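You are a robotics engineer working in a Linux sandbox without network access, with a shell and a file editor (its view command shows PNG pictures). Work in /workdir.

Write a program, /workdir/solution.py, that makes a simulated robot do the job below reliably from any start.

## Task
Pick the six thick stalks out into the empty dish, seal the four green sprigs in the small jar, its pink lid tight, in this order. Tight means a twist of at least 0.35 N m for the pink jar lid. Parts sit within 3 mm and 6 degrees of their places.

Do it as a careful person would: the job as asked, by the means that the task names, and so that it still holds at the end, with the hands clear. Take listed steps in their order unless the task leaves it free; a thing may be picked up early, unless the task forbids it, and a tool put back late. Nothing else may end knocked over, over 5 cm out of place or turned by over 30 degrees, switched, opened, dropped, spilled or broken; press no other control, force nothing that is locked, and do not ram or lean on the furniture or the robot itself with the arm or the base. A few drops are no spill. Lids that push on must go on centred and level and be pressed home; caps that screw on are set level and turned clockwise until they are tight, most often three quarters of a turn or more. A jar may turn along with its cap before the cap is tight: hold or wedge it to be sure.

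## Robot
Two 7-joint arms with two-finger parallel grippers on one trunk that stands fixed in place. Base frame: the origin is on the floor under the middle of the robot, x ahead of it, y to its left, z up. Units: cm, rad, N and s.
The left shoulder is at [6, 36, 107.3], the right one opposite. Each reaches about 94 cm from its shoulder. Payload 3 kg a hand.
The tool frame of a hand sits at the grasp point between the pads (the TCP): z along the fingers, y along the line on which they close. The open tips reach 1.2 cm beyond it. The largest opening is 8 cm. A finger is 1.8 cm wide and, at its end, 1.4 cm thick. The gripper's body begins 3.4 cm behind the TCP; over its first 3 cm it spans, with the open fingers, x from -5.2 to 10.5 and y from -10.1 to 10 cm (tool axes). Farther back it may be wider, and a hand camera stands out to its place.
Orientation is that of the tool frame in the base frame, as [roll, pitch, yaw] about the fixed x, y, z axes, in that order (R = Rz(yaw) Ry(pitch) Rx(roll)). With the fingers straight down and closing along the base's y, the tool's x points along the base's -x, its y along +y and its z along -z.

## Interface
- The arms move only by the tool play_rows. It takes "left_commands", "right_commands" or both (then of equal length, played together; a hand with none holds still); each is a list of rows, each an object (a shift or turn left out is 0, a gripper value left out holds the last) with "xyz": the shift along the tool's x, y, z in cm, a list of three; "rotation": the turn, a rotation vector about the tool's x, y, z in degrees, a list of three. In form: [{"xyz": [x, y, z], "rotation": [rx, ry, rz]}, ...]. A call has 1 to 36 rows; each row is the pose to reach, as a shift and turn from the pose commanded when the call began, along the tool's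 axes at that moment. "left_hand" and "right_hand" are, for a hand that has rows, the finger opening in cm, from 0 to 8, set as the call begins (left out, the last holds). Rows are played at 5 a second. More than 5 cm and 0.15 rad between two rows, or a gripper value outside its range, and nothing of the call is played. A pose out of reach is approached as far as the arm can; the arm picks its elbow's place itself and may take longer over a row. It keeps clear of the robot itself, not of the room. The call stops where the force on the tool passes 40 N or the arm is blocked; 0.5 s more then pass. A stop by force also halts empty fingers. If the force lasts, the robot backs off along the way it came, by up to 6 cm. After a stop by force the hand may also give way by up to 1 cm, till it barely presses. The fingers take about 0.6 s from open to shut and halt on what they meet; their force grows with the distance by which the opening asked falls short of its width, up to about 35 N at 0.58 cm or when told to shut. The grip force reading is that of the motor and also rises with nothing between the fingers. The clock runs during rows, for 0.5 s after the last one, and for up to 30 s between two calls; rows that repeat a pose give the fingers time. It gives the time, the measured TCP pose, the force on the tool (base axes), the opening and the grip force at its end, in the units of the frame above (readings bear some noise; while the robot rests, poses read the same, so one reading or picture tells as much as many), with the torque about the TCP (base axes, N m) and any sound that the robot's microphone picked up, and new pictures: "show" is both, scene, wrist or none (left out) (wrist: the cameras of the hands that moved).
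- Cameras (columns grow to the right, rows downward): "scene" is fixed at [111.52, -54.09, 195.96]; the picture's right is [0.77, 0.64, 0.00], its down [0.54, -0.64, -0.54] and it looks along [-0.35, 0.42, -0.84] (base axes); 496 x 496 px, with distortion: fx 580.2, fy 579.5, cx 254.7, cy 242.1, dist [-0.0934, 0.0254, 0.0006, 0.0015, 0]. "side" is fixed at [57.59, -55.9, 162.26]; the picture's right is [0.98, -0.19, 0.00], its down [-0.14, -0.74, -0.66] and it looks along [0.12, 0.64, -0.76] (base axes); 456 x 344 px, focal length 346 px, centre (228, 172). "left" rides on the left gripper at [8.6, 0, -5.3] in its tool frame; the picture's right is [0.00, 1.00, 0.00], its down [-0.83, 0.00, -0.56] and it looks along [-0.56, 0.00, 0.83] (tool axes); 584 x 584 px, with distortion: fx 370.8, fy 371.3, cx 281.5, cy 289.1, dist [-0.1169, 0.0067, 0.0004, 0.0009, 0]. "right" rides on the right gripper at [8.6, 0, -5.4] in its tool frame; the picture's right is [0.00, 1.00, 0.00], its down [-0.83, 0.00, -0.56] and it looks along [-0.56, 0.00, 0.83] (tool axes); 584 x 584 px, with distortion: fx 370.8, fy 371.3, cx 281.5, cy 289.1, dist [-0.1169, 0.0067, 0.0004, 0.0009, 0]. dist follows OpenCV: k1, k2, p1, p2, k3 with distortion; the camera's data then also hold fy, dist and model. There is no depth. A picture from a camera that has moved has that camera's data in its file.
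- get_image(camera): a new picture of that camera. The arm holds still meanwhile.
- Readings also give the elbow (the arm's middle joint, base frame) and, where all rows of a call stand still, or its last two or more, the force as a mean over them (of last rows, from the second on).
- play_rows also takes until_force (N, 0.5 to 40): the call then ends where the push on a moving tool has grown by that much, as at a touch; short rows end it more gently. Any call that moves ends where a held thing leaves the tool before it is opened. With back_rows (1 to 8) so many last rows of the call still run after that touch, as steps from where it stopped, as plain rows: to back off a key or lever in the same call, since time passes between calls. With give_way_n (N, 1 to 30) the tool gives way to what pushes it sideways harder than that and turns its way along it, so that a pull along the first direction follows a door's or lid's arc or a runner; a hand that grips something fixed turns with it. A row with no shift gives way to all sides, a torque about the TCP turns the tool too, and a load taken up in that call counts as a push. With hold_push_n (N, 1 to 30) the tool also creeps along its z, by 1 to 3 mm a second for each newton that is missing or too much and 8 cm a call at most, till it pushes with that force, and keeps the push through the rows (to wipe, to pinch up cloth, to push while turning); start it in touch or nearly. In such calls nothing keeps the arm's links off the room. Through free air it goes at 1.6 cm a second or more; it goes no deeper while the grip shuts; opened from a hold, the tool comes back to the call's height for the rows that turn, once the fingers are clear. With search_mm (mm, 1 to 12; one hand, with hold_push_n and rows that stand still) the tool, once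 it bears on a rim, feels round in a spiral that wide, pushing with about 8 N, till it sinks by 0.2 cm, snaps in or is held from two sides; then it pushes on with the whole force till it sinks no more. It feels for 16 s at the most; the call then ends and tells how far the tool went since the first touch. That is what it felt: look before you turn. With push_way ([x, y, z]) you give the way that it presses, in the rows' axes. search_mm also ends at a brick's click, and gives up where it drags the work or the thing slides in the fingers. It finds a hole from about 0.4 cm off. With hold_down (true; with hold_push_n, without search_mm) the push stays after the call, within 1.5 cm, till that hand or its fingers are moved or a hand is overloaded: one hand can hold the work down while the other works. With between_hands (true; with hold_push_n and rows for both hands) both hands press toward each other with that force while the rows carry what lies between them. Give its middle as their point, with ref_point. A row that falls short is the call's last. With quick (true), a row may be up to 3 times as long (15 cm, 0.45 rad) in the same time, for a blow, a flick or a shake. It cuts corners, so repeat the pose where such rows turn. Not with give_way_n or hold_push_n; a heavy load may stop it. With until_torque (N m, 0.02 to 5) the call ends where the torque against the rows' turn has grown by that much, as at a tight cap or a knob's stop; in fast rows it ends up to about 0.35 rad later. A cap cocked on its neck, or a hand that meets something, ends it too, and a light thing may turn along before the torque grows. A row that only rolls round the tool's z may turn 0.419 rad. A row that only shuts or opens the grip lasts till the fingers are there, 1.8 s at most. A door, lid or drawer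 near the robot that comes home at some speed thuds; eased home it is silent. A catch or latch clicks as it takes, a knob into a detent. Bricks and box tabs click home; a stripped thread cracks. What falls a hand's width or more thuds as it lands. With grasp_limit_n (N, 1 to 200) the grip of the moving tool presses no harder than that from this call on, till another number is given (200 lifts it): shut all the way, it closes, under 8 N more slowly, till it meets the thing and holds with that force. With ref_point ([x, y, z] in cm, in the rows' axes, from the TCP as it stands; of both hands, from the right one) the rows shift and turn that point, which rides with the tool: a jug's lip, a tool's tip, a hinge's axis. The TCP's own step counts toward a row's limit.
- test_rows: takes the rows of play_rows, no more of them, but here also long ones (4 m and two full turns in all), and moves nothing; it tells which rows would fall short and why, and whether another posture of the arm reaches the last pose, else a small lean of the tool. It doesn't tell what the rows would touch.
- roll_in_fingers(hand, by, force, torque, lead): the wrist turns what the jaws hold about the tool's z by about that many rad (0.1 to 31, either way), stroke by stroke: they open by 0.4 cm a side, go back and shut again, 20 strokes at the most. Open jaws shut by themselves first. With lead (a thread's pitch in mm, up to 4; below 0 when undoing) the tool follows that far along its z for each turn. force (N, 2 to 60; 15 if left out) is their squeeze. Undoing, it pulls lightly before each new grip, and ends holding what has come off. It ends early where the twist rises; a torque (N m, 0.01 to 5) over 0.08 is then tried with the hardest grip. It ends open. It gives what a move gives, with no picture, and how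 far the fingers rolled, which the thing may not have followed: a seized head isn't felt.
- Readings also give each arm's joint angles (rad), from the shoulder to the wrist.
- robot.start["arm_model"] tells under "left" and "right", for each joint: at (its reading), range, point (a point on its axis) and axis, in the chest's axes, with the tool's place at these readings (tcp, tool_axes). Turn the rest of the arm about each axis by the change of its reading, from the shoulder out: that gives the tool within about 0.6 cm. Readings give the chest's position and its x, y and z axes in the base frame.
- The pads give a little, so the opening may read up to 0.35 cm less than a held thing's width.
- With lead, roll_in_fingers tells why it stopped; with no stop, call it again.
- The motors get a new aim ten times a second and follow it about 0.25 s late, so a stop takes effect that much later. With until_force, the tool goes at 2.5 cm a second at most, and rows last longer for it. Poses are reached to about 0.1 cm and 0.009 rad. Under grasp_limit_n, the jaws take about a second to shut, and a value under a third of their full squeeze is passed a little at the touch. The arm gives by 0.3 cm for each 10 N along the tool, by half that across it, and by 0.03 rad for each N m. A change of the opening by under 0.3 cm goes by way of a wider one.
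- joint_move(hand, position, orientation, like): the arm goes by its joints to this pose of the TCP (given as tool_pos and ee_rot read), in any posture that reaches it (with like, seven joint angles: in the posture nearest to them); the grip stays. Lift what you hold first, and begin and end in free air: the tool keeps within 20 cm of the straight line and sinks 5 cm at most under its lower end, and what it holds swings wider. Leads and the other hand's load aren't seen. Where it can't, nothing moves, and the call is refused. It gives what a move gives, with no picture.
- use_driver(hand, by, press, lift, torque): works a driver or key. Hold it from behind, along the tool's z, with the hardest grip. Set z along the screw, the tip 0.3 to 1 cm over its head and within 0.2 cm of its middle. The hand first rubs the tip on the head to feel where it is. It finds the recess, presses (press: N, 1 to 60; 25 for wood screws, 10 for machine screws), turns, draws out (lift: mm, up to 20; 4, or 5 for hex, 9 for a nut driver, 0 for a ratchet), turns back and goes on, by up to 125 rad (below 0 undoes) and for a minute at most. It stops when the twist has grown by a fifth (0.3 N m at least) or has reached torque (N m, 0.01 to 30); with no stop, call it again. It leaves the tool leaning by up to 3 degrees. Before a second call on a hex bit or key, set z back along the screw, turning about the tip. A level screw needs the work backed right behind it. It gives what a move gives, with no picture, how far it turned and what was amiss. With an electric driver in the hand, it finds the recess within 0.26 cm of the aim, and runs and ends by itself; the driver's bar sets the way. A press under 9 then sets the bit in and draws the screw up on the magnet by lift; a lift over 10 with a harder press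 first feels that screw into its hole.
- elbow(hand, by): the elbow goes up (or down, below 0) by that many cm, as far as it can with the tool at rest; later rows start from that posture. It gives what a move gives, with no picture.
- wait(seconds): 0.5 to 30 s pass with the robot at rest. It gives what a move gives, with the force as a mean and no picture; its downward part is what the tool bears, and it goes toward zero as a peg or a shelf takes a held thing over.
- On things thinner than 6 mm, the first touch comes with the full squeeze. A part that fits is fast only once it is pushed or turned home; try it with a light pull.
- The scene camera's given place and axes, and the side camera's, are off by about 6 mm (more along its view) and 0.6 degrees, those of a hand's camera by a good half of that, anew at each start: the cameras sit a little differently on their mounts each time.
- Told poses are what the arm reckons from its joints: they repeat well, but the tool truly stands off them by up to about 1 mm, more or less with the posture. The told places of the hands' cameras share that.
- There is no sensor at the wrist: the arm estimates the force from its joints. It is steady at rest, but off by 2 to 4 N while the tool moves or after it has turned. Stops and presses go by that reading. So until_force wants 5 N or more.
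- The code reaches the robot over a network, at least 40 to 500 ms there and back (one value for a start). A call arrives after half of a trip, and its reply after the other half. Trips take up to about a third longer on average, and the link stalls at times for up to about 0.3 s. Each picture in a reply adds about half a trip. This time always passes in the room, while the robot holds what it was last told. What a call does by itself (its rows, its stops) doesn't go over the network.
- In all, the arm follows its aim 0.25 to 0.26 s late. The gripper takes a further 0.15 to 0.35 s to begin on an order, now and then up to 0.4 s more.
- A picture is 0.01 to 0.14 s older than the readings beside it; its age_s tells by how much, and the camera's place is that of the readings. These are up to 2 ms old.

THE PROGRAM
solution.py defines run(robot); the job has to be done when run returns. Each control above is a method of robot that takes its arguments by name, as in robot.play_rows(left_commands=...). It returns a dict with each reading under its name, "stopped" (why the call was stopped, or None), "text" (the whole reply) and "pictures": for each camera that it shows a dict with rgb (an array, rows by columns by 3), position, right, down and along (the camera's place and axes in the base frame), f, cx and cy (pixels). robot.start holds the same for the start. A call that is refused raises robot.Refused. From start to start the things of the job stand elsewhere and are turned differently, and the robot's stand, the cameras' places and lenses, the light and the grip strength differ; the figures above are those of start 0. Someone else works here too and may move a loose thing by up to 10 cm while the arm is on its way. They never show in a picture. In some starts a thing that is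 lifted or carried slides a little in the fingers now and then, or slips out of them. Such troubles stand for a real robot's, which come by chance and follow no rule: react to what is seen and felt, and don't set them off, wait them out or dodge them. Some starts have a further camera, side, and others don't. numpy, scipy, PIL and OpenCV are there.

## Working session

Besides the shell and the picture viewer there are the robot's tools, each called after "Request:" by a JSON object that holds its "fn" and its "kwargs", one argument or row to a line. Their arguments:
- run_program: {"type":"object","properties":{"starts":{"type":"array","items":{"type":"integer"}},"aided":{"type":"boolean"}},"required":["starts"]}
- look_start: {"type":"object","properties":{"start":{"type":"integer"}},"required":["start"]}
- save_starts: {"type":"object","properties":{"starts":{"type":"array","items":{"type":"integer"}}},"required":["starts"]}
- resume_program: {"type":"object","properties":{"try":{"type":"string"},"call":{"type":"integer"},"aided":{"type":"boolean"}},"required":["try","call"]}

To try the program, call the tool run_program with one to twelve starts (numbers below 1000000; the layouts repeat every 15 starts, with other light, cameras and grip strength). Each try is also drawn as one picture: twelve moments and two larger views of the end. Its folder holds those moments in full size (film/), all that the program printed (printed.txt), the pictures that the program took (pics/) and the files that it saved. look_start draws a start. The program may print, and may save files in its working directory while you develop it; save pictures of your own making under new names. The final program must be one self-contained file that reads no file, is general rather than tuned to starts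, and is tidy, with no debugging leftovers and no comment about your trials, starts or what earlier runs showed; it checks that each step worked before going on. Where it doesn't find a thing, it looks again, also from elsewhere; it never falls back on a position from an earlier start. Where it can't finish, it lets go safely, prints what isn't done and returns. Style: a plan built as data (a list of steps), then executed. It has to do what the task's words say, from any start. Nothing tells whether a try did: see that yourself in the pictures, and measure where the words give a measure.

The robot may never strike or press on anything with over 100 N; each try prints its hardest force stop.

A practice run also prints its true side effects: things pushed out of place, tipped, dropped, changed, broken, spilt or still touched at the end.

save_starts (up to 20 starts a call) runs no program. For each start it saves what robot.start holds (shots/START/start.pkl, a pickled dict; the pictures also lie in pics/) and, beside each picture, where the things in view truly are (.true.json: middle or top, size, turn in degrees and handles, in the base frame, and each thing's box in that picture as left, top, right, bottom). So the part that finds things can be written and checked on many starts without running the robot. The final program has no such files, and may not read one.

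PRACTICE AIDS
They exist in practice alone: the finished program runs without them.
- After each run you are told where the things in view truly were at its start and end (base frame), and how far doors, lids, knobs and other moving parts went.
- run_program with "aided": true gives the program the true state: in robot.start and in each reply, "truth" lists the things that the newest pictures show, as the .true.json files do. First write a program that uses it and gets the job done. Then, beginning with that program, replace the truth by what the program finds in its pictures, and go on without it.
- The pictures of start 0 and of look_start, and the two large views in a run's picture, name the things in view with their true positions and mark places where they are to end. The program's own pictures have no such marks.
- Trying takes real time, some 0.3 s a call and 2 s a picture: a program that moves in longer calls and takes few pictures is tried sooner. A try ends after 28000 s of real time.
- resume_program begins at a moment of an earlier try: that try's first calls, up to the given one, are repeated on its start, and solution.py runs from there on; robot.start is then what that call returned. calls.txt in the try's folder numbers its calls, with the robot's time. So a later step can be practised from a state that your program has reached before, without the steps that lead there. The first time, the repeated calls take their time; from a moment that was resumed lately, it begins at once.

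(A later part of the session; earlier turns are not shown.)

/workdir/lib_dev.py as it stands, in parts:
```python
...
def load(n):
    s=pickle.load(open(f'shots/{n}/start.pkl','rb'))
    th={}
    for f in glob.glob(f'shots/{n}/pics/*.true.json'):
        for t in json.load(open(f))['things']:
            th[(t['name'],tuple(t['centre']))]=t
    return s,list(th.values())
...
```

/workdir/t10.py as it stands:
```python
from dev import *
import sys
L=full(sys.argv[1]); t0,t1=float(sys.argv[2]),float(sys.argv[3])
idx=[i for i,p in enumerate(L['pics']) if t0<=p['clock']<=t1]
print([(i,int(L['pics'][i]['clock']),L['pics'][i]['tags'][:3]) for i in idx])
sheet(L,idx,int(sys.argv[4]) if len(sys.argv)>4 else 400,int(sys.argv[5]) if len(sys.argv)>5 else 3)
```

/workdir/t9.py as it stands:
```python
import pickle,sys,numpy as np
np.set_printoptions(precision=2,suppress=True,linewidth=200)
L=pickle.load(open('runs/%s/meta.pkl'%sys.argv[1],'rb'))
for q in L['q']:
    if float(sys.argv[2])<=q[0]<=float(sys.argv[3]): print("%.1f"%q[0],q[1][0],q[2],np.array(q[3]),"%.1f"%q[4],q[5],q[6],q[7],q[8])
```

Request:
{"fn": "run_program", "kwargs": {
  "starts": [105,106,107,108,109,110,111,112,114,115,118,119],
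  "aided": true
}}

```text
start 105: the program ran to its end; ended at 1303 s after 497 calls; force stops 0; side effects: none; picture: runs/027_start105/film.png
truly, at the start (base frame, cm): empty steel dish middle [75.3, -23.3, 77.5], turned -89.0 degrees; thick stalk middle [74.1, 11.9, 76.6], turned 74.0 degrees; thick stalk middle [78.0, -12.1, 76.3], turned 4.0 degrees; thick stalk middle [76.3, 1.7, 76.6], turned -40.0 degrees; thick stalk middle [67.3, -1.8, 76.6], turned -82.0 degrees; thick stalk middle [59.1, 4.4, 76.3], turned 91.0 degrees; thick stalk middle [67.5, 13.2, 76.6], turned -54.0 degrees; sample jar middle [78.9, 33.7, 80.4], turned 0.0 degrees; green sprig middle [74.6, 26.0, 76.9], turned 98.0 degrees; green sprig middle [69.2, 40.3, 76.9], turned 121.0 degrees; green sprig middle [84.8, -9.1, 76.9], turned 97.0 degrees; green sprig middle [60.6, -12.0, 76.9], turned -14.0 degrees; pink jar lid middle [64.7, 29.5, 76.8], turned -74.0 degrees; picking tray middle [72.5, 6.0, 78.2], turned 0.0 degrees
truly, at the end (base frame, cm): empty steel dish middle [75.4, -23.3, 77.5], turned -89.0 degrees; thick stalk middle [80.0, -23.1, 76.6], turned 91.0 degrees; thick stalk middle [72.8, -23.4, 76.6], turned 91.0 degrees; thick stalk middle [68.5, -23.1, 76.6], turned -90.0 degrees; thick stalk middle [77.8, -23.1, 76.6], turned -90.0 degrees; thick stalk middle [71.1, -23.1, 76.6], turned 90.0 degrees; thick stalk middle [74.4, -23.2, 76.6], turned -88.0 degrees; sample jar middle [79.1, 33.8, 80.4], turned -18.0 degrees; green sprig middle [80.5, 34.1, 77.7], turned 101.0 degrees; green sprig middle [78.7, 33.5, 79.0], turned -19.0 degrees; green sprig middle [78.7, 32.3, 77.4], turned -15.0 degrees; pink jar lid middle [79.1, 33.8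, 84.3], turned -85.0 degrees; teapot lid middle [86.0, -58.3, 101.4], turned -80.0 degrees; teapot middle [86.0, -58.0, 95.7], turned -80.0 degrees; teacup middle [81.0, -78.0, 94.1], turned -110.0 degrees
Done. | real 2214s cpu 92s pics 134

start 106: the program ran to its end; ended at 1138 s after 458 calls; force stops 0; side effects: none; picture: runs/027_start106/film.png
truly, at the start (base frame, cm): empty steel dish middle [66.7, -24.1, 77.5], turned -104.0 degrees; thick stalk middle [63.9, -0.2, 76.6], turned 159.0 degrees; thick stalk middle [54.6, 3.2, 76.3], turned -101.0 degrees; thick stalk middle [73.4, 15.1, 76.6], turned -108.0 degrees; thick stalk middle [69.5, -11.2, 76.3], turned -177.0 degrees; thick stalk middle [81.3, 35.8, 76.3], turned 138.0 degrees; thick stalk middle [74.4, 26.4, 76.3], turned -169.0 degrees; sample jar middle [72.7, 32.8, 80.4], turned 94.0 degrees; green sprig middle [62.5, 40.3, 76.9], turned 93.0 degrees; green sprig middle [82.3, 16.5, 76.9], turned -46.0 degrees; green sprig middle [56.8, 24.0, 76.9], turned -26.0 degrees; green sprig middle [67.5, 39.8, 76.9], turned 27.0 degrees; pink jar lid middle [64.1, 30.8, 76.8], turned -92.0 degrees; picking tray middle [67.5, 6.0, 78.2], turned 0.0 degrees; batch card middle [88.5, -25.0, 76.1], turned -87.0 degrees; teapot middle [81.0, -58.0, 95.7], turned -80.0 degrees
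truly, at the end (base frame, cm): empty steel dish middle [66.7, -24.1, 77.5], turned -104.0 degrees; thick stalk middle [68.8, -24.6, 76.6], turned 75.0 degrees; thick stalk middle [64.6, -23.5, 76.6], turned -104.0 degrees; thick stalk middle [70.9, -25.4, 76.6], turned -105.0 degrees; thick stalk middle [62.7, -23.1, 76.6], turned -104.0 degrees; thick stalk middle [60.5, -22.6, 76.6], turned 76.0 degrees; thick stalk middle [67.0, -24.4, 76.6], turned 79.0 degrees; sample jar middle [72.7, 32.7, 80.4], turned 69.0 degrees; green sprig middle [74.0, 32.0, 77.4], turned 65.0 degrees; green sprig middle [72.7, 33.9, 77.8], turned 90.0 degrees; green sprig middle [71.5, 32.1, 77.3], turned -54.0 degrees; green sprig middle [71.9, 31.7, 79.2], turned -41.0 degrees; pink jar lid middle [72.7, 32.7, 84.3], turned -113.0 degrees; teapot lid middle [81.0, -58.3, 101.4], turned -80.0 degrees; teapot middle [81.0, -58.0, 95.7], turned -80.0 degrees; teacup middle [76.0, -78.0, 94.1], turned -110.0 degrees
truly, parts that move: scale tare button slides from 0 (shut) to 2 (open) mm: -0 at the start, -0 to -0 on the way, -0 at the end
Done. | real 1936s cpu 65s pics 125

start 107: the program ran to its end; ended at 1039 s after 421 calls; force stops 0; side effects: thick stalk is still touched; picture: runs/027_start107/film.png
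truly, at the start (base frame, cm): empty steel dish middle [72.4, 21.7, 77.5], turned -42.0 degrees; thick stalk middle [59.8, 41.0, 76.6], turned -65.0 degrees; thick stalk middle [51.0, 26.1, 76.3], turned 139.0 degrees; thick stalk middle [70.1, 36.7, 76.3], turned -128.0 degrees; thick stalk middle [42.8, 44.1, 76.6], turned -46.0 degrees; thick stalk middle [41.0, 71.2, 76.3], turned 145.0 degrees; thick stalk middle [33.3, 44.0, 76.3], turned 136.0 degrees; sample jar middle [39.8, 63.8, 80.4], turned -50.0 degrees; green sprig middle [32.9, 71.1, 76.9], turned -38.0 degrees; green sprig middle [39.5, 51.3, 77.2], turned -167.0 degrees; green sprig middle [43.2, 33.7, 76.9], turned 24.0 degrees; green sprig middle [52.7, 55.5, 77.2], turned 131.0 degrees; pink jar lid middle [31.0, 57.1, 76.8], turned -50.0 degrees; picking tray middle [51.5, 46.2, 78.2], turned 45.0 degrees; small screw lid middle [49.5, 72.1, 76.7], turned -45.0 degrees; open packing jar middle [59.4, 71.4, 81.2], turned -30.0 degrees
truly, at the end (base frame, cm): empty steel dish middle [72.4, 21.7, 77.5], turned -42.0 degrees; thick stalk middle [69.4, 20.1, 76.6], turned -40.0 degrees; thick stalk middle [71.8, 16.0, 76.6], turned -155.0 degrees; thick stalk middle [74.9, 24.5, 76.6], turned -42.0 degrees; thick stalk middle [59.4, 49.6, 89.3], turned 45.0 degrees; thick stalk middle [75.4, 25.2, 76.6], turned 138.0 degrees; thick stalk middle [72.4, 21.9, 76.6], turned 150.0 degrees; sample jar middle [39.8, 63.8, 80.4], turned -50.0 degrees; green sprig middle [32.9, 71.1, 76.9], turned -38.0 degrees; green sprig middle [37.9, 49.9, 77.2], turned -175.0 degrees; green sprig middle [43.2, 33.7, 76.9], turned 24.0 degrees; green sprig middle [51.9, 52.6, 77.2], turned 133.0 degrees; pink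 jar lid middle [31.0, 57.1, 76.8], turned -50.0 degrees; picking tray middle [50.0, 44.7, 78.2], turned 44.0 degrees; open packing jar middle [59.4, 71.4, 81.2], turned -30.0 degrees; tea scoop middle [73.9, 59.8, 77.7], turned 37.0 degrees
truly, parts that move: syrup pump slides from 0 (shut) to 13 (open) mm: -0 at the start, -0 to -0 on the way, -0 at the end; scale tare button slides from 0 (shut) to 2 (open) mm: -0 at the start, -0 to -0 on the way, -0 at the end; scale power button slides from 0 (shut) to 2 (open) mm: -0 at the start, -0 to -0 on the way, -0 at the end
 359 SETBACK the load slipped out of the fingers
 524 SETBACK no stalk lies there
 615 SETBACK stopped in row 3 (left hand): the held thing left the tool; the commanded pose is now the measure
 757 SETBACK the fingers did not close on a stalk alone
 800 SETBACK something is in the way
 864 SETBACK something is in the way
 893 SETBACK something is in the way
 921 SETBACK something is in the way
Not done: pick the six stalks into the dish; put the four sprigs into the jar; slide the tray and the dish back; set the lid on the jar; run the lid down its thread; tighten the lid; check the closed jar; take the hands away. | real 1977s cpu 103s pics 160

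start 108: the program ran to its end; ended at 1276 s after 490 calls; force stops 0; side effects: none; picture: runs/027_start108/film.png
truly, at the start (base frame, cm): empty steel dish middle [62.0, -18.4, 77.5], turned 2.0 degrees; thick stalk middle [74.6, 11.6, 76.6], turned 108.0 degrees; thick stalk middle [73.2, 20.4, 76.6], turned 113.0 degrees; thick stalk middle [64.5, 0.4, 76.6], turned 167.0 degrees; thick stalk middle [54.5, 5.3, 76.3], turned -87.0 degrees; thick stalk middle [55.0, 43.9, 76.3], turned 37.0 degrees; thick stalk middle [63.5, 11.1, 76.6], turned -127.0 degrees; sample jar middle [76.4, 37.4, 80.4], turned -4.0 degrees; green sprig middle [82.9, 21.3, 76.9], turned -131.0 degrees; green sprig middle [61.3, 47.4, 76.9], turned 130.0 degrees; green sprig middle [69.3, 31.0, 76.9], turned -68.0 degrees; green sprig middle [53.6, 15.2, 76.9], turned -110.0 degrees; pink jar lid middle [62.7, 34.7, 76.8], turned -89.0 degrees; picking tray middle [67.5, 11.0, 78.2], turned 0.0 degrees; batch card middle [88.5, -20.0, 76.1], turned -87.0 degrees
truly, at the end (base frame, cm): empty steel dish middle [62.0, -18.4, 77.5], turned 2.0 degrees; thick stalk middle [61.9, -12.9, 76.6], turned -178.0 degrees; thick stalk middle [61.9, -16.0, 76.6], turned 7.0 degrees; thick stalk middle [62.1, -18.4, 76.6], turned 3.0 degrees; thick stalk middle [62.3, -22.7, 76.6], turned -178.0 degrees; thick stalk middle [61.9, -14.5, 76.6], turned 2.0 degrees; thick stalk middle [62.2, -20.7, 76.6], turned -177.0 degrees; sample jar middle [76.2, 36.6, 80.4], turned -18.0 degrees; green sprig middle [76.7, 36.9, 79.3], turned 45.0 degrees; green sprig middle [76.0, 37.6, 77.4], turned 58.0 degrees; green sprig middle [75.3, 35.4, 78.5], turned -39.0 degrees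; green sprig middle [77.5, 36.1, 77.3], turned -121.0 degrees; pink jar lid middle [76.2, 36.6, 84.3], turned -99.0 degrees; teapot lid middle [81.0, -53.3, 101.4], turned -80.0 degrees; teapot middle [81.0, -53.0, 95.7], turned -80.0 degrees; teacup middle [76.0, -73.0, 94.1], turned -110.0 degrees
truly, parts that move: scale tare button slides from 0 (shut) to 2 (open) mm: -0 at the start, -0 to -0 on the way, -0 at the end
Done. | real 2201s cpu 55s pics 141

start 109: the program ran to its end; ended at 1094 s after 445 calls; force stops 0; side effects: none; picture: runs/027_start109/film.png
truly, at the start (base frame, cm): empty steel dish middle [68.8, -22.2, 77.5], turned -101.0 degrees; thick stalk middle [54.3, 5.5, 76.3], turned 75.0 degrees; thick stalk middle [69.7, 6.1, 76.6], turned -80.0 degrees; thick stalk middle [73.3, -3.4, 76.6], turned -81.0 degrees; thick stalk middle [68.8, 15.6, 76.6], turned -97.0 degrees; thick stalk middle [76.0, 37.3, 76.3], turned -17.0 degrees; thick stalk middle [56.5, 26.1, 76.3], turned 75.0 degrees; sample jar middle [73.4, 30.4, 80.4], turned -77.0 degrees; green sprig middle [74.7, 13.4, 77.2], turned 67.0 degrees; green sprig middle [82.1, 6.4, 76.9], turned 169.0 degrees; green sprig middle [82.7, 15.2, 76.9], turned -53.0 degrees; green sprig middle [65.6, -2.9, 77.2], turned 95.0 degrees; pink jar lid middle [65.1, 28.5, 76.8], turned -77.0 degrees; picking tray middle [67.5, 6.0, 78.2], turned 0.0 degrees; batch card middle [88.5, -25.0, 76.1], turned -87.0 degrees; teapot middle [81.0, -58.0, 95.7], turned -80.0 degrees
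truly, at the end (base frame, cm): empty steel dish middle [68.8, -22.2, 77.5], turned -101.0 degrees; thick stalk middle [66.7, -21.9, 76.6], turned 79.0 degrees; thick stalk middle [73.3, -22.9, 76.6], turned -102.0 degrees; thick stalk middle [70.9, -22.9, 76.6], turned -102.0 degrees; thick stalk middle [69.0, -22.2, 76.6], turned -102.0 degrees; thick stalk middle [64.6, -21.6, 76.6], turned -101.0 degrees; thick stalk middle [62.4, -21.1, 76.6], turned 79.0 degrees; sample jar middle [73.6, 30.1, 80.4], turned -101.0 degrees; green sprig middle [74.6, 29.0, 77.9], turned -53.0 degrees; green sprig middle [73.1, 30.9, 79.2], turned -73.0 degrees; green sprig middle [106.6, 34.6, 76.9], turned -23.0 degrees; green sprig middle [73.0, 31.2, 77.3], turned -146.0 degrees; pink jar lid middle [73.6, 30.1, 84.3], turned -95.0 degrees; teapot lid middle [81.1, -58.3, 101.4], turned -80.0 degrees; teapot middle [81.0, -58.0, 95.7], turned -80.0 degrees; teacup middle [76.0, -78.0, 94.1], turned -110.0 degrees
 518 SETBACK no stalk lies there
 795 SETBACK the load slipped out of the fingers
Done. | real 1878s cpu 54s pics 130

start 110: the program ran to its end; ended at 1194 s after 480 calls; force stops 0; side effects: none; picture: runs/027_start110/film.png
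truly, at the start (base frame, cm): empty steel dish middle [69.0, -22.3, 77.5], turned 97.0 degrees; thick stalk middle [79.4, 28.3, 76.3], turned -100.0 degrees; thick stalk middle [65.1, 26.2, 76.3], turned -161.0 degrees; thick stalk middle [71.0, -3.0, 76.6], turned 40.0 degrees; thick stalk middle [62.6, 0.9, 76.6], turned -107.0 degrees; thick stalk middle [70.5, 3.2, 76.6], turned 18.0 degrees; thick stalk middle [54.6, 12.8, 76.3], turned -107.0 degrees; sample jar middle [81.6, 37.7, 80.4], turned -6.0 degrees; green sprig middle [71.9, 26.4, 76.9], turned -142.0 degrees; green sprig middle [83.9, 13.1, 76.9], turned 171.0 degrees; green sprig middle [58.2, 26.7, 76.9], turned 69.0 degrees; green sprig middle [82.8, 1.7, 76.9], turned 94.0 degrees; pink jar lid middle [64.2, 33.9, 76.8], turned -97.0 degrees; picking tray middle [67.5, 6.0, 78.2], turned 0.0 degrees; small screw lid middle [86.0, 26.0, 76.7], turned -90.0 degrees
truly, at the end (base frame, cm): empty steel dish middle [69.0, -22.3, 77.5], turned 97.0 degrees; thick stalk middle [64.3, -21.5, 76.6], turned 97.0 degrees; thick stalk middle [67.0, -21.5, 76.6], turned 94.0 degrees; thick stalk middle [72.5, -21.9, 76.6], turned 99.0 degrees; thick stalk middle [68.5, -22.6, 76.6], turned -83.0 degrees; thick stalk middle [71.2, -21.9, 76.6], turned 97.0 degrees; thick stalk middle [74.4, -20.4, 76.6], turned -81.0 degrees; sample jar middle [82.1, 37.8, 80.4], turned -18.0 degrees; green sprig middle [82.5, 39.0, 77.4], turned 8.0 degrees; green sprig middle [83.5, 38.1, 79.1], turned -76.0 degrees; green sprig middle [82.4, 36.5, 77.4], turned 33.0 degrees; green sprig middle [80.8, 37.4, 78.5], turned 122.0 degrees; pink jar lid middle [82.1, 37.8, 84.3], turned -105.0 degrees; teapot lid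 middle [81.0, -58.3, 101.4], turned -80.0 degrees; teapot middle [81.0, -58.0, 95.7], turned -80.0 degrees; teacup middle [76.0, -78.0, 94.1], turned -110.0 degrees
truly, parts that move: scale tare button slides from 0 (shut) to 2 (open) mm: -0 at the start, -0 to -0 on the way, -0 at the end
 167 SETBACK the load slipped out of the fingers
 364 SETBACK the fingers did not close on a stalk alone
 541 SETBACK the load slipped out of the fingers
Done. | real 2159s cpu 66s pics 134

start 111: the program ran to its end; ended at 1408 s after 491 calls; force stops 1, the hardest at 40 N; side effects: none; picture: runs/027_start111/film.png
truly, at the start (base frame, cm): empty steel dish middle [69.5, -22.3, 77.5], turned -79.0 degrees; thick stalk middle [62.1, 16.8, 76.6], turned -33.0 degrees; thick stalk middle [69.6, -0.8, 76.6], turned 1.0 degrees; thick stalk middle [83.3, 11.7, 76.3], turned 53.0 degrees; thick stalk middle [72.4, -4.6, 76.6], turned 163.0 degrees; thick stalk middle [78.4, 30.2, 76.3], turned -116.0 degrees; thick stalk middle [57.1, 24.8, 76.3], turned -161.0 degrees; sample jar middle [74.7, 40.9, 80.4], turned 95.0 degrees; green sprig middle [53.8, 5.4, 76.9], turned 106.0 degrees; green sprig middle [61.0, 39.1, 76.9], turned -126.0 degrees; green sprig middle [53.7, 13.2, 76.9], turned 102.0 degrees; green sprig middle [81.4, 2.6, 76.9], turned 96.0 degrees; pink jar lid middle [63.0, 30.9, 76.8], turned -87.0 degrees; picking tray middle [67.5, 6.0, 78.2], turned 0.0 degrees
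truly, at the end (base frame, cm): empty steel dish middle [69.5, -22.3, 77.5], turned -79.0 degrees; thick stalk middle [69.6, -23.5, 76.6], turned -113.0 degrees; thick stalk middle [73.8, -21.6, 76.6], turned 102.0 degrees; thick stalk middle [68.1, -19.2, 76.6], turned -169.0 degrees; thick stalk middle [75.7, -19.0, 76.6], turned -79.0 degrees; thick stalk middle [66.9, -23.5, 76.6], turned -123.0 degrees; thick stalk middle [62.5, -22.0, 76.6], turned 77.0 degrees; sample jar middle [75.1, 40.9, 80.4], turned 73.0 degrees; green sprig middle [76.5, 41.6, 78.6], turned 115.0 degrees; green sprig middle [75.3, 39.8, 77.3], turned -133.0 degrees; green sprig middle [73.7, 41.3, 77.7], turned 72.0 degrees; green sprig middle [74.2, 42.0, 79.4], turned 47.0 degrees; pink jar lid middle [75.1, 40.9, 84.3], turned -93.0 degrees; teapot lid middle [81.0, -58.3, 101.4], turned -80.0 degrees; teapot middle [81.0, -58.0, 95.7], turned -80.0 degrees; teacup middle [76.0, -78.0, 94.1], turned -110.0 degrees
truly, parts that move: scale tare button slides from 0 (shut) to 2 (open) mm: -0 at the start, -0 to -0 on the way, -0 at the end
 368 SETBACK the load slipped out of the fingers
 439 SETBACK no stalk lies there
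 526 SETBACK the load slipped out of the fingers
 927 SETBACK no sprig lies there
Done. | real 2265s cpu 89s pics 141

start 112: the program ran to its end; ended at 1567 s after 645 calls; force stops 1, the hardest at 40 N; side effects: none; picture: runs/027_start112/film.png
truly, at the start (base frame, cm): empty steel dish middle [69.0, -26.7, 77.5], turned -91.0 degrees; thick stalk middle [63.4, -2.7, 76.6], turned -98.0 degrees; thick stalk middle [75.7, -14.8, 76.3], turned -161.0 degrees; thick stalk middle [81.9, 16.9, 76.3], turned 149.0 degrees; thick stalk middle [82.8, 1.1, 76.3], turned -72.0 degrees; thick stalk middle [66.3, 41.2, 76.3], turned -61.0 degrees; thick stalk middle [60.3, 3.0, 76.6], turned 97.0 degrees; sample jar middle [74.6, 29.7, 80.4], turned 154.0 degrees; green sprig middle [59.0, 31.0, 76.9], turned -115.0 degrees; green sprig middle [55.0, 9.3, 76.9], turned -100.0 degrees; green sprig middle [58.3, 23.7, 76.9], turned 14.0 degrees; green sprig middle [70.2, 6.7, 77.2], turned -16.0 degrees; pink jar lid middle [66.3, 27.6, 76.8], turned -83.0 degrees; picking tray middle [67.5, 6.0, 78.2], turned 0.0 degrees; small screw lid middle [86.0, 26.0, 76.7], turned -90.0 degrees
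truly, at the end (base frame, cm): empty steel dish middle [69.0, -26.7, 77.5], turned -91.0 degrees; thick stalk middle [72.0, -27.0, 76.6], turned -88.0 degrees; thick stalk middle [66.8, -26.7, 76.6], turned -91.0 degrees; thick stalk middle [62.9, -25.6, 76.6], turned 89.0 degrees; thick stalk middle [74.4, -26.6, 76.6], turned -91.0 degrees; thick stalk middle [64.7, -25.7, 76.6], turned -92.0 degrees; thick stalk middle [68.8, -26.6, 76.6], turned 90.0 degrees; sample jar middle [74.6, 29.5, 80.4], turned 142.0 degrees; green sprig middle [73.2, 30.1, 78.9], turned -106.0 degrees; green sprig middle [74.1, 28.4, 79.3], turned -129.0 degrees; green sprig middle [75.3, 30.3, 77.3], turned 7.0 degrees; green sprig middle [75.9, 28.8, 78.5], turned 61.0 degrees; pink jar lid middle [74.6, 29.5, 84.3], turned -92.0 degrees; teapot lid middle [81.0, -58.3, 101.4], turned -80.0 degrees; teapot middle [81.0, -58.0, 95.7], turned -80.0 degrees; teacup middle [76.0, -78.0, 94.1], turned -110.0 degrees
truly, parts that move: scale tare button slides from 0 (shut) to 2 (open) mm: -0 at the start, -0 to -0 on the way, -0 at the end
 397 SETBACK no stalk lies there
 508 SETBACK the load slipped out of the fingers
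 649 SETBACK the fingers did not close on a stalk alone
 737 SETBACK the fingers did not close on a stalk alone
 793 SETBACK the fingers did not close on a stalk alone
 847 SETBACK stopped in row 2 (right hand): the force on the tool passed its limit at 40 N (the readings are f
1064 SETBACK the fingers did not close on a sprig alone
Done. | real 2702s cpu 114s pics 195

start 114: the program ran to its end; ended at 1287 s after 525 calls; force stops 0; side effects: none; picture: runs/027_start114/film.png
truly, at the start (base frame, cm): empty steel dish middle [69.7, -23.9, 77.5], turned -89.0 degrees; thick stalk middle [82.4, -4.8, 76.3], turned 64.0 degrees; thick stalk middle [62.2, 2.0, 76.6], turned 169.0 degrees; thick stalk middle [73.7, -0.9, 76.6], turned 84.0 degrees; thick stalk middle [53.9, -5.3, 76.3], turned -90.0 degrees; thick stalk middle [71.9, 14.3, 76.6], turned -52.0 degrees; thick stalk middle [63.5, -12.7, 76.3], turned 179.0 degrees; sample jar middle [66.3, 28.9, 80.4], turned 1.0 degrees; green sprig middle [56.7, 25.5, 76.9], turned -178.0 degrees; green sprig middle [76.7, 34.6, 76.9], turned 49.0 degrees; green sprig middle [53.6, 9.0, 76.9], turned 83.0 degrees; green sprig middle [82.1, 6.9, 76.9], turned -55.0 degrees; pink jar lid middle [58.5, 34.7, 76.8], turned -109.0 degrees; picking tray middle [67.5, 6.0, 78.2], turned 0.0 degrees; batch card middle [88.5, -25.0, 76.1], turned -87.0 degrees; tongs middle [96.6, -8.4, 77.5], turned 2.0 degrees
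truly, at the end (base frame, cm): empty steel dish middle [69.7, -23.7, 77.5], turned -88.0 degrees; thick stalk middle [74.2, -23.6, 76.6], turned 93.0 degrees; thick stalk middle [71.8, -24.2, 76.6], turned -85.0 degrees; thick stalk middle [69.9, -23.4, 76.6], turned 85.0 degrees; thick stalk middle [65.5, -23.9, 76.6], turned -91.0 degrees; thick stalk middle [64.0, -23.2, 76.6], turned -106.0 degrees; thick stalk middle [67.4, -23.8, 76.6], turned -87.0 degrees; sample jar middle [67.4, 29.7, 80.4], turned -18.0 degrees; green sprig middle [67.8, 28.3, 77.4], turned -170.0 degrees; green sprig middle [67.6, 31.2, 77.3], turned -8.0 degrees; green sprig middle [67.8, 30.2, 79.1], turned 98.0 degrees; green sprig middle [65.9, 29.8, 78.0], turned 89.0 degrees; pink jar lid middle [67.4, 29.7, 84.3], turned -117.0 degrees; teapot lid middle [81.0, -58.3, 101.4], turned -80.0 degrees; teapot middle [81.0, -58.0, 95.7], turned -80.0 degrees; teacup middle [76.0, -78.0, 94.1], turned -110.0 degrees
 474 SETBACK the fingers did not close on a stalk alone
Done. | real 2231s cpu 105s pics 151

start 115: the program ran to its end; ended at 1419 s after 528 calls; force stops 0; side effects: none; picture: runs/027_start115/film.png
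truly, at the start (base frame, cm): empty steel dish middle [73.7, -14.6, 77.5], turned -114.0 degrees; thick stalk middle [77.5, 16.0, 76.6], turned -98.0 degrees; thick stalk middle [73.1, 18.9, 76.6], turned 82.0 degrees; thick stalk middle [86.4, 12.8, 76.3], turned -132.0 degrees; thick stalk middle [59.0, 7.0, 76.3], turned 84.0 degrees; thick stalk middle [64.8, 8.4, 76.6], turned -100.0 degrees; thick stalk middle [77.9, 38.4, 76.3], turned -26.0 degrees; sample jar middle [75.0, 46.9, 80.4], turned 70.0 degrees; green sprig middle [84.6, 43.0, 76.9], turned -160.0 degrees; green sprig middle [86.8, 28.0, 76.9], turned 57.0 degrees; green sprig middle [76.6, 22.8, 77.2], turned -95.0 degrees; green sprig middle [72.1, 7.7, 77.2], turned -90.0 degrees; pink jar lid middle [67.8, 40.3, 76.8], turned -71.0 degrees
truly, at the end (base frame, cm): empty steel dish middle [73.7, -14.6, 77.5], turned -114.0 degrees; thick stalk middle [67.6, -11.9, 76.6], turned -114.0 degrees; thick stalk middle [74.1, -13.8, 76.6], turned 64.0 degrees; thick stalk middle [71.2, -13.7, 76.6], turned -114.0 degrees; thick stalk middle [71.9, -13.8, 76.6], turned 65.0 degrees; thick stalk middle [75.7, -15.7, 76.6], turned -114.0 degrees; thick stalk middle [69.8, -12.7, 76.6], turned -114.0 degrees; sample jar middle [75.5, 47.0, 80.4], turned 52.0 degrees; green sprig middle [75.4, 48.4, 79.2], turned -172.0 degrees; green sprig middle [75.7, 45.7, 78.4], turned 76.0 degrees; green sprig middle [74.6, 47.3, 77.4], turned 71.0 degrees; green sprig middle [76.9, 47.4, 77.4], turned -76.0 degrees; pink jar lid middle [75.5, 47.0, 84.3], turned -80.0 degrees; teapot lid middle [86.1, -48.3, 101.4], turned -80.0 degrees; teacup middle [81.0, -68.0, 94.1], turned -110.0 degrees; teapot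 middle [86.0, -48.0, 95.7], turned -80.0 degrees
truly, parts that move: scale tare button slides from 0 (shut) to 2 (open) mm: -0 at the start, -0 to -0 on the way, -0 at the end
 182 SETBACK no stalk lies there
 666 SETBACK stopped in row 3 (left hand): the held thing left the tool; the commanded pose is now the measure
 789 SETBACK no sprig lies there
 839 SETBACK the fingers did not close on a sprig alone
Done. | real 2506s cpu 69s pics 154

start 118: the program ran to its end; ended at 1032 s after 441 calls; force stops 0; side effects: none; picture: runs/027_start118/film.png
truly, at the start (base frame, cm): empty steel dish middle [69.0, -22.2, 77.5], turned -88.0 degrees; thick stalk middle [82.6, 14.8, 76.3], turned -114.0 degrees; thick stalk middle [58.1, 27.2, 76.3], turned 124.0 degrees; thick stalk middle [71.2, -5.6, 76.6], turned 161.0 degrees; thick stalk middle [55.1, -10.3, 76.3], turned -90.0 degrees; thick stalk middle [54.1, 7.1, 76.3], turned 72.0 degrees; thick stalk middle [73.3, 8.0, 76.6], turned -123.0 degrees; sample jar middle [76.1, 43.3, 80.4], turned -87.0 degrees; green sprig middle [70.9, 14.9, 77.2], turned -19.0 degrees; green sprig middle [61.8, -1.0, 77.2], turned -61.0 degrees; green sprig middle [82.2, 6.3, 76.9], turned -73.0 degrees; green sprig middle [65.7, 5.9, 77.2], turned 5.0 degrees; pink jar lid middle [67.8, 31.1, 76.8], turned -63.0 degrees; picking tray middle [67.5, 6.0, 78.2], turned 0.0 degrees
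truly, at the end (base frame, cm): empty steel dish middle [69.0, -22.2, 77.5], turned -88.0 degrees; thick stalk middle [73.5, -21.1, 76.6], turned 140.0 degrees; thick stalk middle [62.4, -21.3, 76.6], turned 83.0 degrees; thick stalk middle [73.8, -24.6, 76.6], turned 137.0 degrees; thick stalk middle [66.9, -22.3, 76.6], turned -88.0 degrees; thick stalk middle [64.7, -22.3, 76.6], turned 92.0 degrees; thick stalk middle [69.1, -22.0, 76.6], turned -87.0 degrees; sample jar middle [76.5, 43.2, 80.4], turned -121.0 degrees; green sprig middle [76.8, 44.3, 77.3], turned 22.0 degrees; green sprig middle [77.1, 44.3, 79.2], turned -36.0 degrees; green sprig middle [75.1, 42.8, 78.3], turned -79.0 degrees; green sprig middle [77.3, 42.0, 77.4], turned 34.0 degrees; pink jar lid middle [76.5, 43.2, 84.3], turned -75.0 degrees; teapot lid middle [81.0, -58.3, 101.4], turned -80.0 degrees; teapot middle [81.0, -58.0, 95.7], turned -80.0 degrees; teacup middle [76.0, -78.0, 94.1], turned -110.0 degrees
truly, parts that move: scale tare button slides from 0 (shut) to 2 (open) mm: -0 at the start, -0 to -0 on the way, -0 at the end
 671 SETBACK the fingers did not close on a sprig alone
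Done. | real 1773s cpu 58s pics 123

start 119: the program ran to its end; ended at 1157 s after 445 calls; force stops 0; side effects: none; picture: runs/027_start119/film.png
truly, at the start (base frame, cm): empty steel dish middle [65.6, -22.0, 77.5], turned -91.0 degrees; thick stalk middle [78.3, 27.8, 76.3], turned -77.0 degrees; thick stalk middle [66.3, 4.8, 76.6], turned -35.0 degrees; thick stalk middle [81.9, 16.4, 76.3], turned -95.0 degrees; thick stalk middle [80.5, -1.9, 76.3], turned 94.0 degrees; thick stalk middle [82.1, 6.9, 76.3], turned -117.0 degrees; thick stalk middle [66.1, 38.3, 76.3], turned 41.0 degrees; sample jar middle [73.0, 29.5, 80.4], turned -90.0 degrees; green sprig middle [76.8, 42.0, 76.9], turned -67.0 degrees; green sprig middle [85.4, 34.2, 76.9], turned -162.0 degrees; green sprig middle [54.7, -8.4, 76.9], turned -88.0 degrees; green sprig middle [59.1, 39.7, 76.9], turned -146.0 degrees; pink jar lid middle [62.0, 30.0, 76.8], turned -90.0 degrees; picking tray middle [67.5, 6.0, 78.2], turned 0.0 degrees
truly, at the end (base frame, cm): empty steel dish middle [65.6, -22.0, 77.5], turned -91.0 degrees; thick stalk middle [63.7, -20.9, 76.6], turned -92.0 degrees; thick stalk middle [65.6, -21.8, 76.6], turned -91.0 degrees; thick stalk middle [68.0, -22.0, 76.6], turned 88.0 degrees; thick stalk middle [70.1, -21.7, 76.6], turned 90.0 degrees; thick stalk middle [58.8, -21.5, 76.6], turned -92.0 degrees; thick stalk middle [61.8, -22.0, 76.6], turned 90.0 degrees; sample jar middle [72.7, 29.6, 80.4], turned -109.0 degrees; green sprig middle [72.7, 30.6, 77.4], turned -131.0 degrees; green sprig middle [74.3, 29.8, 78.7], turned 135.0 degrees; green sprig middle [71.8, 29.3, 78.9], turned 26.0 degrees; green sprig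 middle [73.0, 28.1, 77.3], turned -172.0 degrees; pink jar lid middle [72.7, 29.6, 84.3], turned -115.0 degrees; teapot lid middle [81.1, -58.3, 101.4], turned -80.0 degrees; teapot middle [81.0, -58.0, 95.7], turned -80.0 degrees; teacup middle [76.0, -78.0, 94.1], turned -110.0 degrees
truly, parts that move: scale tare button slides from 0 (shut) to 2 (open) mm: -0 at the start, -0 to -0 on the way, -0 at the end
 237 SETBACK no stalk lies there
Done. | real 1943s cpu 70s pics 123
```

```bash
cd /workdir
awk '($1>=770 && $1<=830)' runs/027_start109/log.txt | cut -c1-170; python t9.py 027_start109 785 797; echo; awk '($1>=520 && $1<=870)' runs/027_start107/log.txt | grep -v -E "tray \[|jar \[|dish \[" | cut -c1-150; python - <<'E'
import pickle
L=pickle.load(open('runs/027_start105/meta.pkl','rb'))
for p in [p for p in L['pics'] if p['truth'] and p['clock']>900][::3][:9]: print(int(p['clock']),[t['centre'] for t in p['truth'] if t['name']=='green sprig'])
E
```

```text
 776   sight sp0.92@82.6,15.1(0.0,-0.08,1)
 785   touch 0.02
 790   width 2.41
 795 STOP left stopped in row 11 (left hand): the held thing left the tool; the commanded pose is now the measured one [66.48 36.69 92.92] 1.42
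 795 TEXT left heard: thud go look
 795 SETBACK the load slipped out of the fingers
 809 search [66.48 36.69] 0 
 811 jar [62.19 40.12] 0.35 err [0.09 0.02]
 811 PIECE 3 sp0.84@82.2,6.3(-0.1,0.07,0)
 821    tray [67.66  6.  ] 0.21 0.83
 821   sight sp0.90@82.1,6.4(-0.0,0.02,0)
 821   plan l sh0.0/0.0 sk0 lean[-6. -8.] w3.4 c1.0
 828   sight sp0.92@82.2,6.4(-0.1,0.02,1)
785.8 l [82.7  15.21 77.86] [-0.15  1.35  0.78  0.92 -0.7   1.03 -0.02] 2.1 [-1.6, -1.7, 2.0] 4.03 move feel_down
786.7 l [82.7  15.21 77.86] [-0.15  1.35  0.79  0.92 -0.7   1.03 -0.02] 2.1 [-1.8, -1.6, 2.1] 4.03 move pick
790.4 l [82.71 15.21 77.88] [-0.15  1.35  0.78  0.92 -0.7   1.03 -0.02] 2.1 [-1.6, -1.5, 0.6] 2.41 grip pick
792.1 l [82.7  15.27 82.95] [-0.18  1.25  0.8   0.98 -0.67  1.08 -0.01] 2.6 [1.0, -0.8, -2.1] 2.41 move pick
795.0 l [66.48 36.69 92.92] [-0.9   0.61  0.99  1.93 -0.62  0.99 -0.07] 19.0 [0.1, -1.5, -1.3] 1.42 travel go
796.0 l [66.58 36.52 92.96] [-0.9   0.61  0.99  1.93 -0.62  1.   -0.07] 19.0 [-0.5, -1.5, -2.5] 0.0 move let_go

 524 SETBACK no stalk lies there
 537 search [43.06 44.46] 1 st0.65@43.9,43.3(0.0,0.08,3) st0.28@43.9,42.5(0.7,-0.50,-11) st0.10@45.3,50.0(none)
 537 PIECE 5 st0.65@43.9,43.3(0.0,0.08,3)
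 549   sight st0.68@43.9,43.3(0.0,0.07,0)
 549   plan l sh0.0/0.3 sk90 lean[6. 0.] w8.0 c4.2
 549 remedy [0. 0.] [0. 0.] False [1.74 1.8 ] 2.32
 573 drag [1.74 1.8 ] 0 0.43 -0.10
 579 UNTANGLE [-2.238, -0.534, 2.206, 2.573, 1.11, 0.48, -0.234] [0.281, 0.452, -0.604, 1.667, 0.278, 1.114, 0.387] None False
 595   sight st0.91@45.4,45.0(0.0,-0.06,-2)
 595   plan l sh2.4/0.0 sk0 lean[6. 0.] w1.6 c0.8
 605   sight st0.94@45.4,45.0(-0.0,0.00,-2)
 612   touch -0.08
 615 STOP left stopped in row 3 (left hand): the held thing left the tool; the commanded pose is now the measured one [43.86 46.71 77.7 ] 0.00
 615 SETBACK stopped in row 3 (left hand): the held thing left the tool; the commanded pose is now the measured one
 630 search [43.88 43.33] 0 st0.11@45.5,50.0(3.1,-0.58,-56) st0.06@50.4,47.2(none) st0.06@50.0,42.4(none)
 702 lid [30.98 57.18] 0.65
 702 st0.07@49.0,57.0(none) st0.06@57.3,51.6(0.3,-0.29,-80) sp0.88@43.1,33.8(-0.0,0.13,4) sp0.87@32.8,71.1(-0.1,-0.09,0) sp0.81@53.3,55.8(0.0,-0.20,-3
 702 PIECE 5 st0.07@49.0,57.0(none)
 734   sight st0.08@49.1,56.8(none)
 734   plan l sh0.0/0.0 sk0 lean[0. 0.] w1.6 c1.3
 748   sight st0.11@48.9,56.8(-2.5,1.30,-5)
 753   touch 1.32
 757   width 0.00
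 757 SETBACK the fingers did not close on a stalk alone
 772 search [48.97 56.96] 0 st0.09@49.0,57.7(-3.0,0.38,81)
 772 PIECE 5 st0.09@49.0,57.7(-3.0,0.38,81)
 787   sight st0.07@49.3,57.6(-2.1,2.08,7)
 787   plan l sh-1.6/0.0 sk0 lean[12.  0.] w1.6 c1.3
 796   sight st0.11@49.0,57.8(-0.8,1.60,-11)
 800 SETBACK something is in the way
 815 search [49.   57.67] 0 st0.08@49.1,57.7(-0.8,1.43,-11) st0.07@51.6,48.8(-0.1,-2.38,67) st0.07@57.1,53.4(1.4,1.09,62)
 849 PIECE 5 st0.08@46.8,55.4(-1.1,0.20,-37)
 864 SETBACK something is in the way
934 [[77.8, 34.7, 77.4], [80.1, 34.4, 77.7], [84.8, -9.1, 76.9], [79.0, 32.2, 77.4]]
979 [[77.8, 34.7, 77.4], [80.1, 34.4, 77.7], [68.7, 6.5, 94.6], [79.0, 32.2, 77.4]]
1022 [[77.8, 34.7, 77.4], [80.1, 34.4, 77.7], [75.2, 2.8, 77.2], [79.0, 32.2, 77.4]]
1055 [[77.8, 34.7, 77.4], [80.1, 34.4, 77.7], [75.2, 2.8, 82.2], [79.0, 32.2, 77.4]]
1067 [[77.7, 34.7, 77.4], [80.1, 34.4, 77.7], [77.9, 33.1, 79.2], [79.0, 32.2, 77.4]]
1079 [[77.7, 34.7, 77.4], [80.1, 34.4, 77.7], [77.9, 33.1, 79.2], [79.0, 32.2, 77.4]]
1089 [[77.7, 34.7, 77.4], [80.1, 34.4, 77.7], [77.9, 33.1, 79.2], [79.0, 32.2, 77.4]]
1100 [[77.7, 34.7, 77.4], [80.1, 34.4, 77.7], [77.9, 33.1, 79.2], [79.0, 32.2, 77.4]]
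1134 [[77.7, 34.7, 77.4], [80.1, 34.5, 77.7], [77.9, 33.1, 79.2], [78.9, 32.3, 77.4]]
```

```bash
cd /workdir && python t10.py 027_start107 590 632 420 4 >/dev/null; python t9.py 027_start107 603 620; python - <<'E'
import pickle,numpy as np
np.set_printoptions(precision=1,suppress=True)
L=pickle.load(open('runs/027_start107/meta.pkl','rb')); last=None
for p in L['pics']:
    if p['truth'] and p['clock']>600:
        s=[t for t in p['truth'] if t['name']=='thick stalk' and t['centre'][2]>78]
        if s:
            r=(s[0]['centre']-p['pose'][0])@p['pose'][1]
            if last is None or abs(r-last).max()>.3: print(int(p['clock']),p['cam'],p['width'],r,s[0]['size'])
            last=r
E
```

```text
605.0 l [43.74 46.65 82.27] [ 0.3   0.15 -0.54  2.72 -0.06  0.34 -1.01] 40.3 [-0.6, -0.6, 0.3] 1.59 move lower
608.1 l [43.79 46.67 78.82] [ 0.27  0.28 -0.46  2.69  0.12  0.25 -1.13] 39.6 [1.0, 0.4, 0.1] 1.59 move lower
612.1 l [43.84 46.63 77.63] [ 0.23  0.33 -0.41  2.68  0.15  0.22 -1.16] 39.3 [-1.2, -0.7, -0.4] 1.59 move feel_down
613.0 l [43.84 46.63 77.63] [ 0.23  0.33 -0.41  2.68  0.15  0.22 -1.16] 39.3 [-1.0, -0.9, -0.3] 1.59 move pick
615.0 l [43.84 46.63 77.75] [ 0.23  0.32 -0.41  2.68  0.15  0.22 -1.15] 39.3 [-1.5, -0.1, -0.6] 0.0 grip pick
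617.2 l [43.86 46.66 90.23] [ 0.36 -0.15 -0.63  2.71 -0.33  0.62 -0.84] 40.2 [-0.6, 0.0, 0.0] 0.0 move let_go
621 left 0.0 [-2.4 -0.5  0.7] [7.0, 0.6, 0.5]
636 left 7.97 [-2.3 -4.6  0.7] [7.0, 0.6, 0.5]
748 left 1.62 [-2.4 -1.3  0.8] [7.0, 0.6, 0.5]
763 left 0.0 [-2.4 -0.5  0.7] [7.0, 0.6, 0.5]
796 left 1.59 [-2.4 -1.3  0.8] [7.0, 0.6, 0.5]
837 left 5.0 [-2.4 -3.1  0.7] [7.0, 0.6, 0.5]
940 left 7.99 [-2.4 -4.5  0.7] [7.0, 0.6, 0.5]
```

View /workdir/v/a.png

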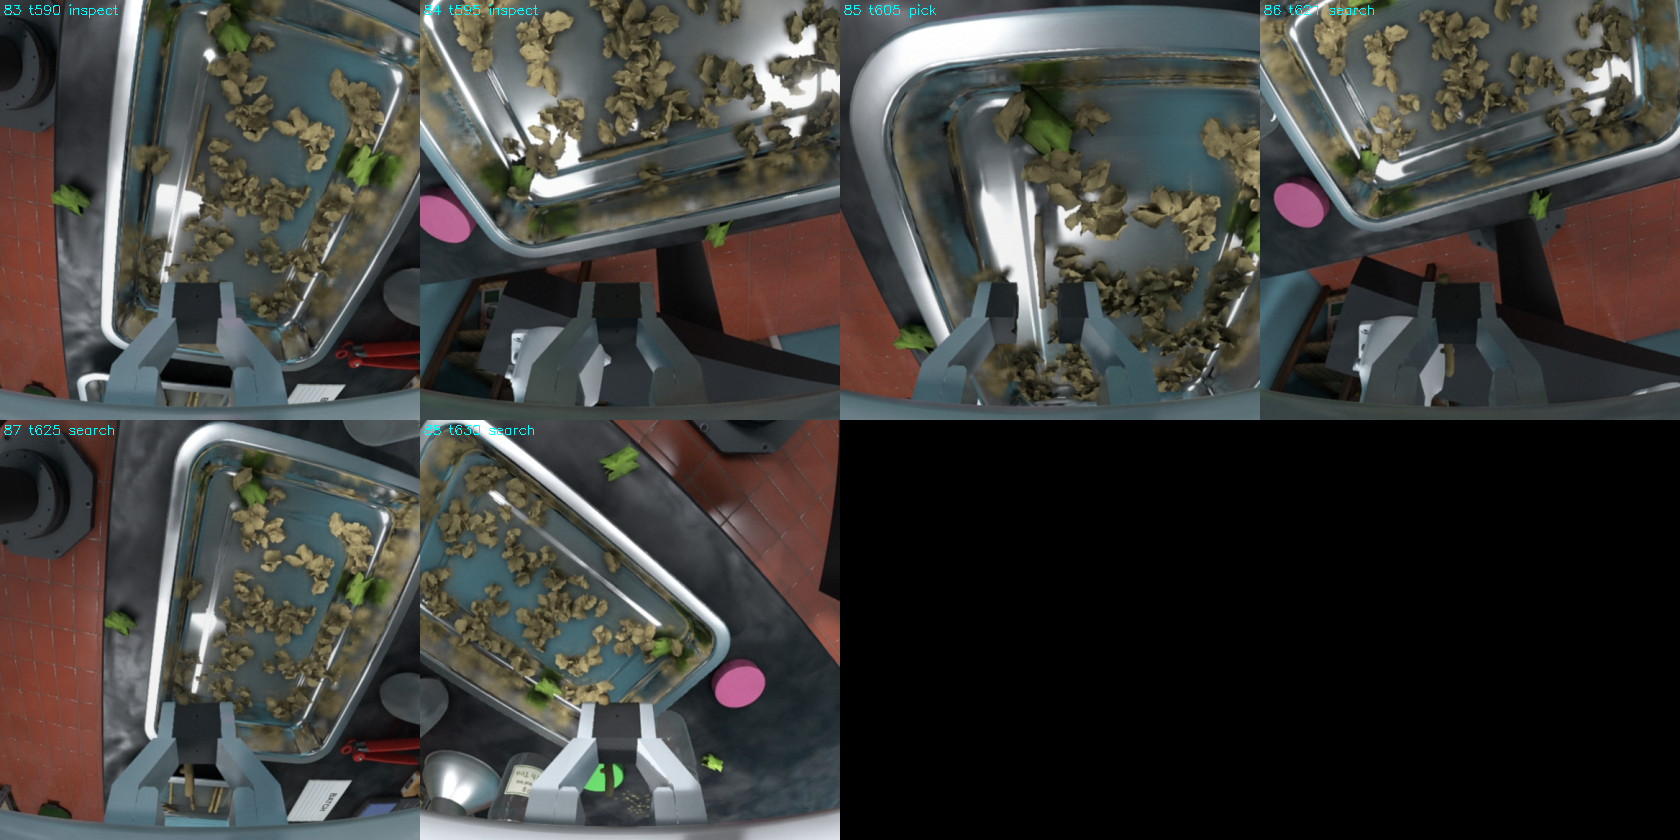

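```bash
cd /workdir && python t16.py 027 | tail -n 11; f(){ awk -v a=$2 -v b=$3 '($1>=a && $1<=b)' runs/027_start$1/log.txt | grep -v -E "tray \[|jar \[|dish \[" | cut -c1-130; echo; }; f 110 340 385; f 112 625 890; f 114 450 492; f 115 645 685; grep STOP runs/027_start111/log.txt | grep limit | cut -c1-50,170-
```

```text
sp roll 0:40/3/0 8:9/0/1
st 027_start107  753 l 0.0 0.0 0 0. 0. 1.6 1.3 touch 1.32 w 0.00
st 027_start110  360 r -0.8 0.0 0 0. 0. 1.6 1.2 touch 0.49 w 0.00
st 027_start112  645 l 0.0 0.0 15 -23. -5. 1.7 3.5 touch 0.01 w 0.00
st 027_start112  732 r -2.4 0.0 -15 -18. 5. 2.1 2.7 touch 0.04 w 0.04
st 027_start112  789 r -2.4 0.0 -15 -12. 2. 2.1 1.9 touch 0.04 w 0.00
st 027_start112  844 r -2.4 0.0 0 -12. 2. 1.6 1.4 touch 0.05 w None
sp 027_start112 1059 l 0.0 0.0 0 0. 0. 3.4 0.2 touch 1.85 w 0.00
st 027_start114  470 r 1.6 0.0 -15 -12. 2. 2.1 1.1 touch -0.03 w 0.00
sp 027_start115  833 l 0.0 0.0 -15 6. 0. 3.7 1.0 touch -0.02 w 0.00
sp 027_start118  667 l 0.0 0.0 0 0. 0. 3.4 0.0 touch -0.07 w 0.00
 344   sight st0.77@71.2,-3.0(-0.3,-0.99,-8)
 344   plan r sh-0.8/0.0 sk0 lean[0. 0.] w1.6 c1.2
 354   sight st0.78@71.3,-3.2(-0.2,-0.88,-8)
 360   touch 0.49
 364   width 0.00
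 364 SETBACK the fingers did not close on a stalk alone
 378 search [71.33 -2.97] 2 st0.87@70.7,3.3(-0.1,0.10,1) st0.83@70.9,-2.4(-0.2,-1.16,1) st0.75@71.5,-3.4(-0.0,-0.03,1) st0.62@62.6
 378 PIECE 2 st0.87@70.7,3.3(-0.1,0.10,1)

 626   sight st0.99@82.8,1.1(0.0,-0.03,0)
 626   plan l sh0.0/0.0 sk15 lean[-23.  -5.] w1.7 c3.5
 639   sight st0.98@83.0,0.7(0.4,0.03,0)
 645   touch 0.01
 649   width 0.00
 649 SETBACK the fingers did not close on a stalk alone
 663 search [82.78  1.07] 1 st1.00@82.6,0.9(0.1,-0.11,1)
 663 PIECE 5 st1.00@82.6,0.9(0.1,-0.11,1)
 672   sight st0.98@82.7,0.9(0.1,-0.05,0)
 672   plan l sh-0.8/0.0 sk15 lean[-23.  -5.] w2.1 c3.7
 672 remedy [0. 0.] [0. 0.] False [-1.76 -1.78] 5.84
 691 drag [-1.76 -1.78] 1.00 2.65 -0.00
 715   sight st0.97@80.5,0.6(-0.1,-0.08,-1)
 715   plan r sh-2.4/0.0 sk-15 lean[-18.   5.] w2.1 c2.7
 726   sight st0.99@80.6,0.5(-0.0,-0.02,-1)
 732   touch 0.04
 737   width 0.04
 737 SETBACK the fingers did not close on a stalk alone
 757 search [82.62  0.91] 1 st0.99@80.9,0.5(0.1,-0.04,0)
 757 PIECE 5 st0.99@80.9,0.5(0.1,-0.04,0)
 766   sight st0.99@81.0,0.5(0.0,0.02,0)
 766   plan r sh-2.4/0.0 sk-15 lean[-12.   2.] w2.1 c1.9
 782   sight st0.99@81.0,0.6(-0.1,0.02,0)
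 789   touch 0.04
 793   width 0.00
 793 SETBACK the fingers did not close on a stalk alone
 814 search [80.95  0.45] 1 st0.98@81.6,0.3(0.0,-0.01,0) st0.12@70.5,6.1(0.4,-0.25,-81) st0.10@70.5,4.8(0.4,1.03,75)
 814 PIECE 5 st0.98@81.6,0.3(0.0,-0.01,0)
 822   sight st0.96@81.6,0.3(0.0,0.05,0)
 822   plan r sh-2.4/0.0 sk0 lean[-12.   2.] w1.6 c1.4
 838   sight st0.99@81.7,0.3(-0.1,0.11,0)
 844   touch 0.05
 847 STOP right stopped in row 2 (right hand): the force on the tool passed its limit at 40 N (the readings are from after the sto
 847 SETBACK stopped in row 2 (right hand): the force on the tool passed its limit at 40 N (the readings are from after the stop);
 867 search [81.59  0.29] 1 st0.99@81.7,0.5(0.0,-0.05,-1) st0.15@70.6,5.8(0.3,-0.01,-81) st0.08@70.6,5.5(0.3,0.33,72)
 867 PIECE 5 st0.99@81.7,0.5(0.0,-0.05,-1)
 875   sight st0.99@81.7,0.5(0.0,0.01,-1)
 875   plan r sh-2.4/0.0 sk0 lean[-12.   2.] w1.6 c1.7

 451   sight st0.95@82.4,-4.7(0.1,0.06,0)
 451   plan r sh1.6/0.0 sk-15 lean[-12.   2.] w2.1 c1.1
 463   sight st0.97@82.4,-4.7(0.1,0.00,0)
 470   touch -0.03
 474   width 0.00
 474 SETBACK the fingers did not close on a stalk alone
 488 search [82.42 -4.75] 1 st0.93@82.4,-4.8(0.0,0.01,0) st0.74@71.4,-0.4(0.5,0.17,0) st0.32@71.9,-2.3(-1.3,-0.50,14) st0.28@72.2,
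 488 PIECE 3 st0.74@71.4,-0.4(0.5,0.17,0)

 655   sight st0.98@86.3,12.8(0.1,-0.11,0)
 662   touch -0.03
 666 STOP left stopped in row 3 (left hand): the held thing left the tool; the commanded pose is now the measured one [87.2  13.55
 666 SETBACK stopped in row 3 (left hand): the held thing left the tool; the commanded pose is now the measured one
 681 search [87.14 13.51] 1 st0.97@86.3,13.1(-0.1,-0.03,0)
 681 PIECE 5 st0.97@86.3,13.1(-0.1,-0.03,0)

 214 STOP left stopped in row 14 (left hand): the ed one [54.65 24.19 77.32] 1.46
```

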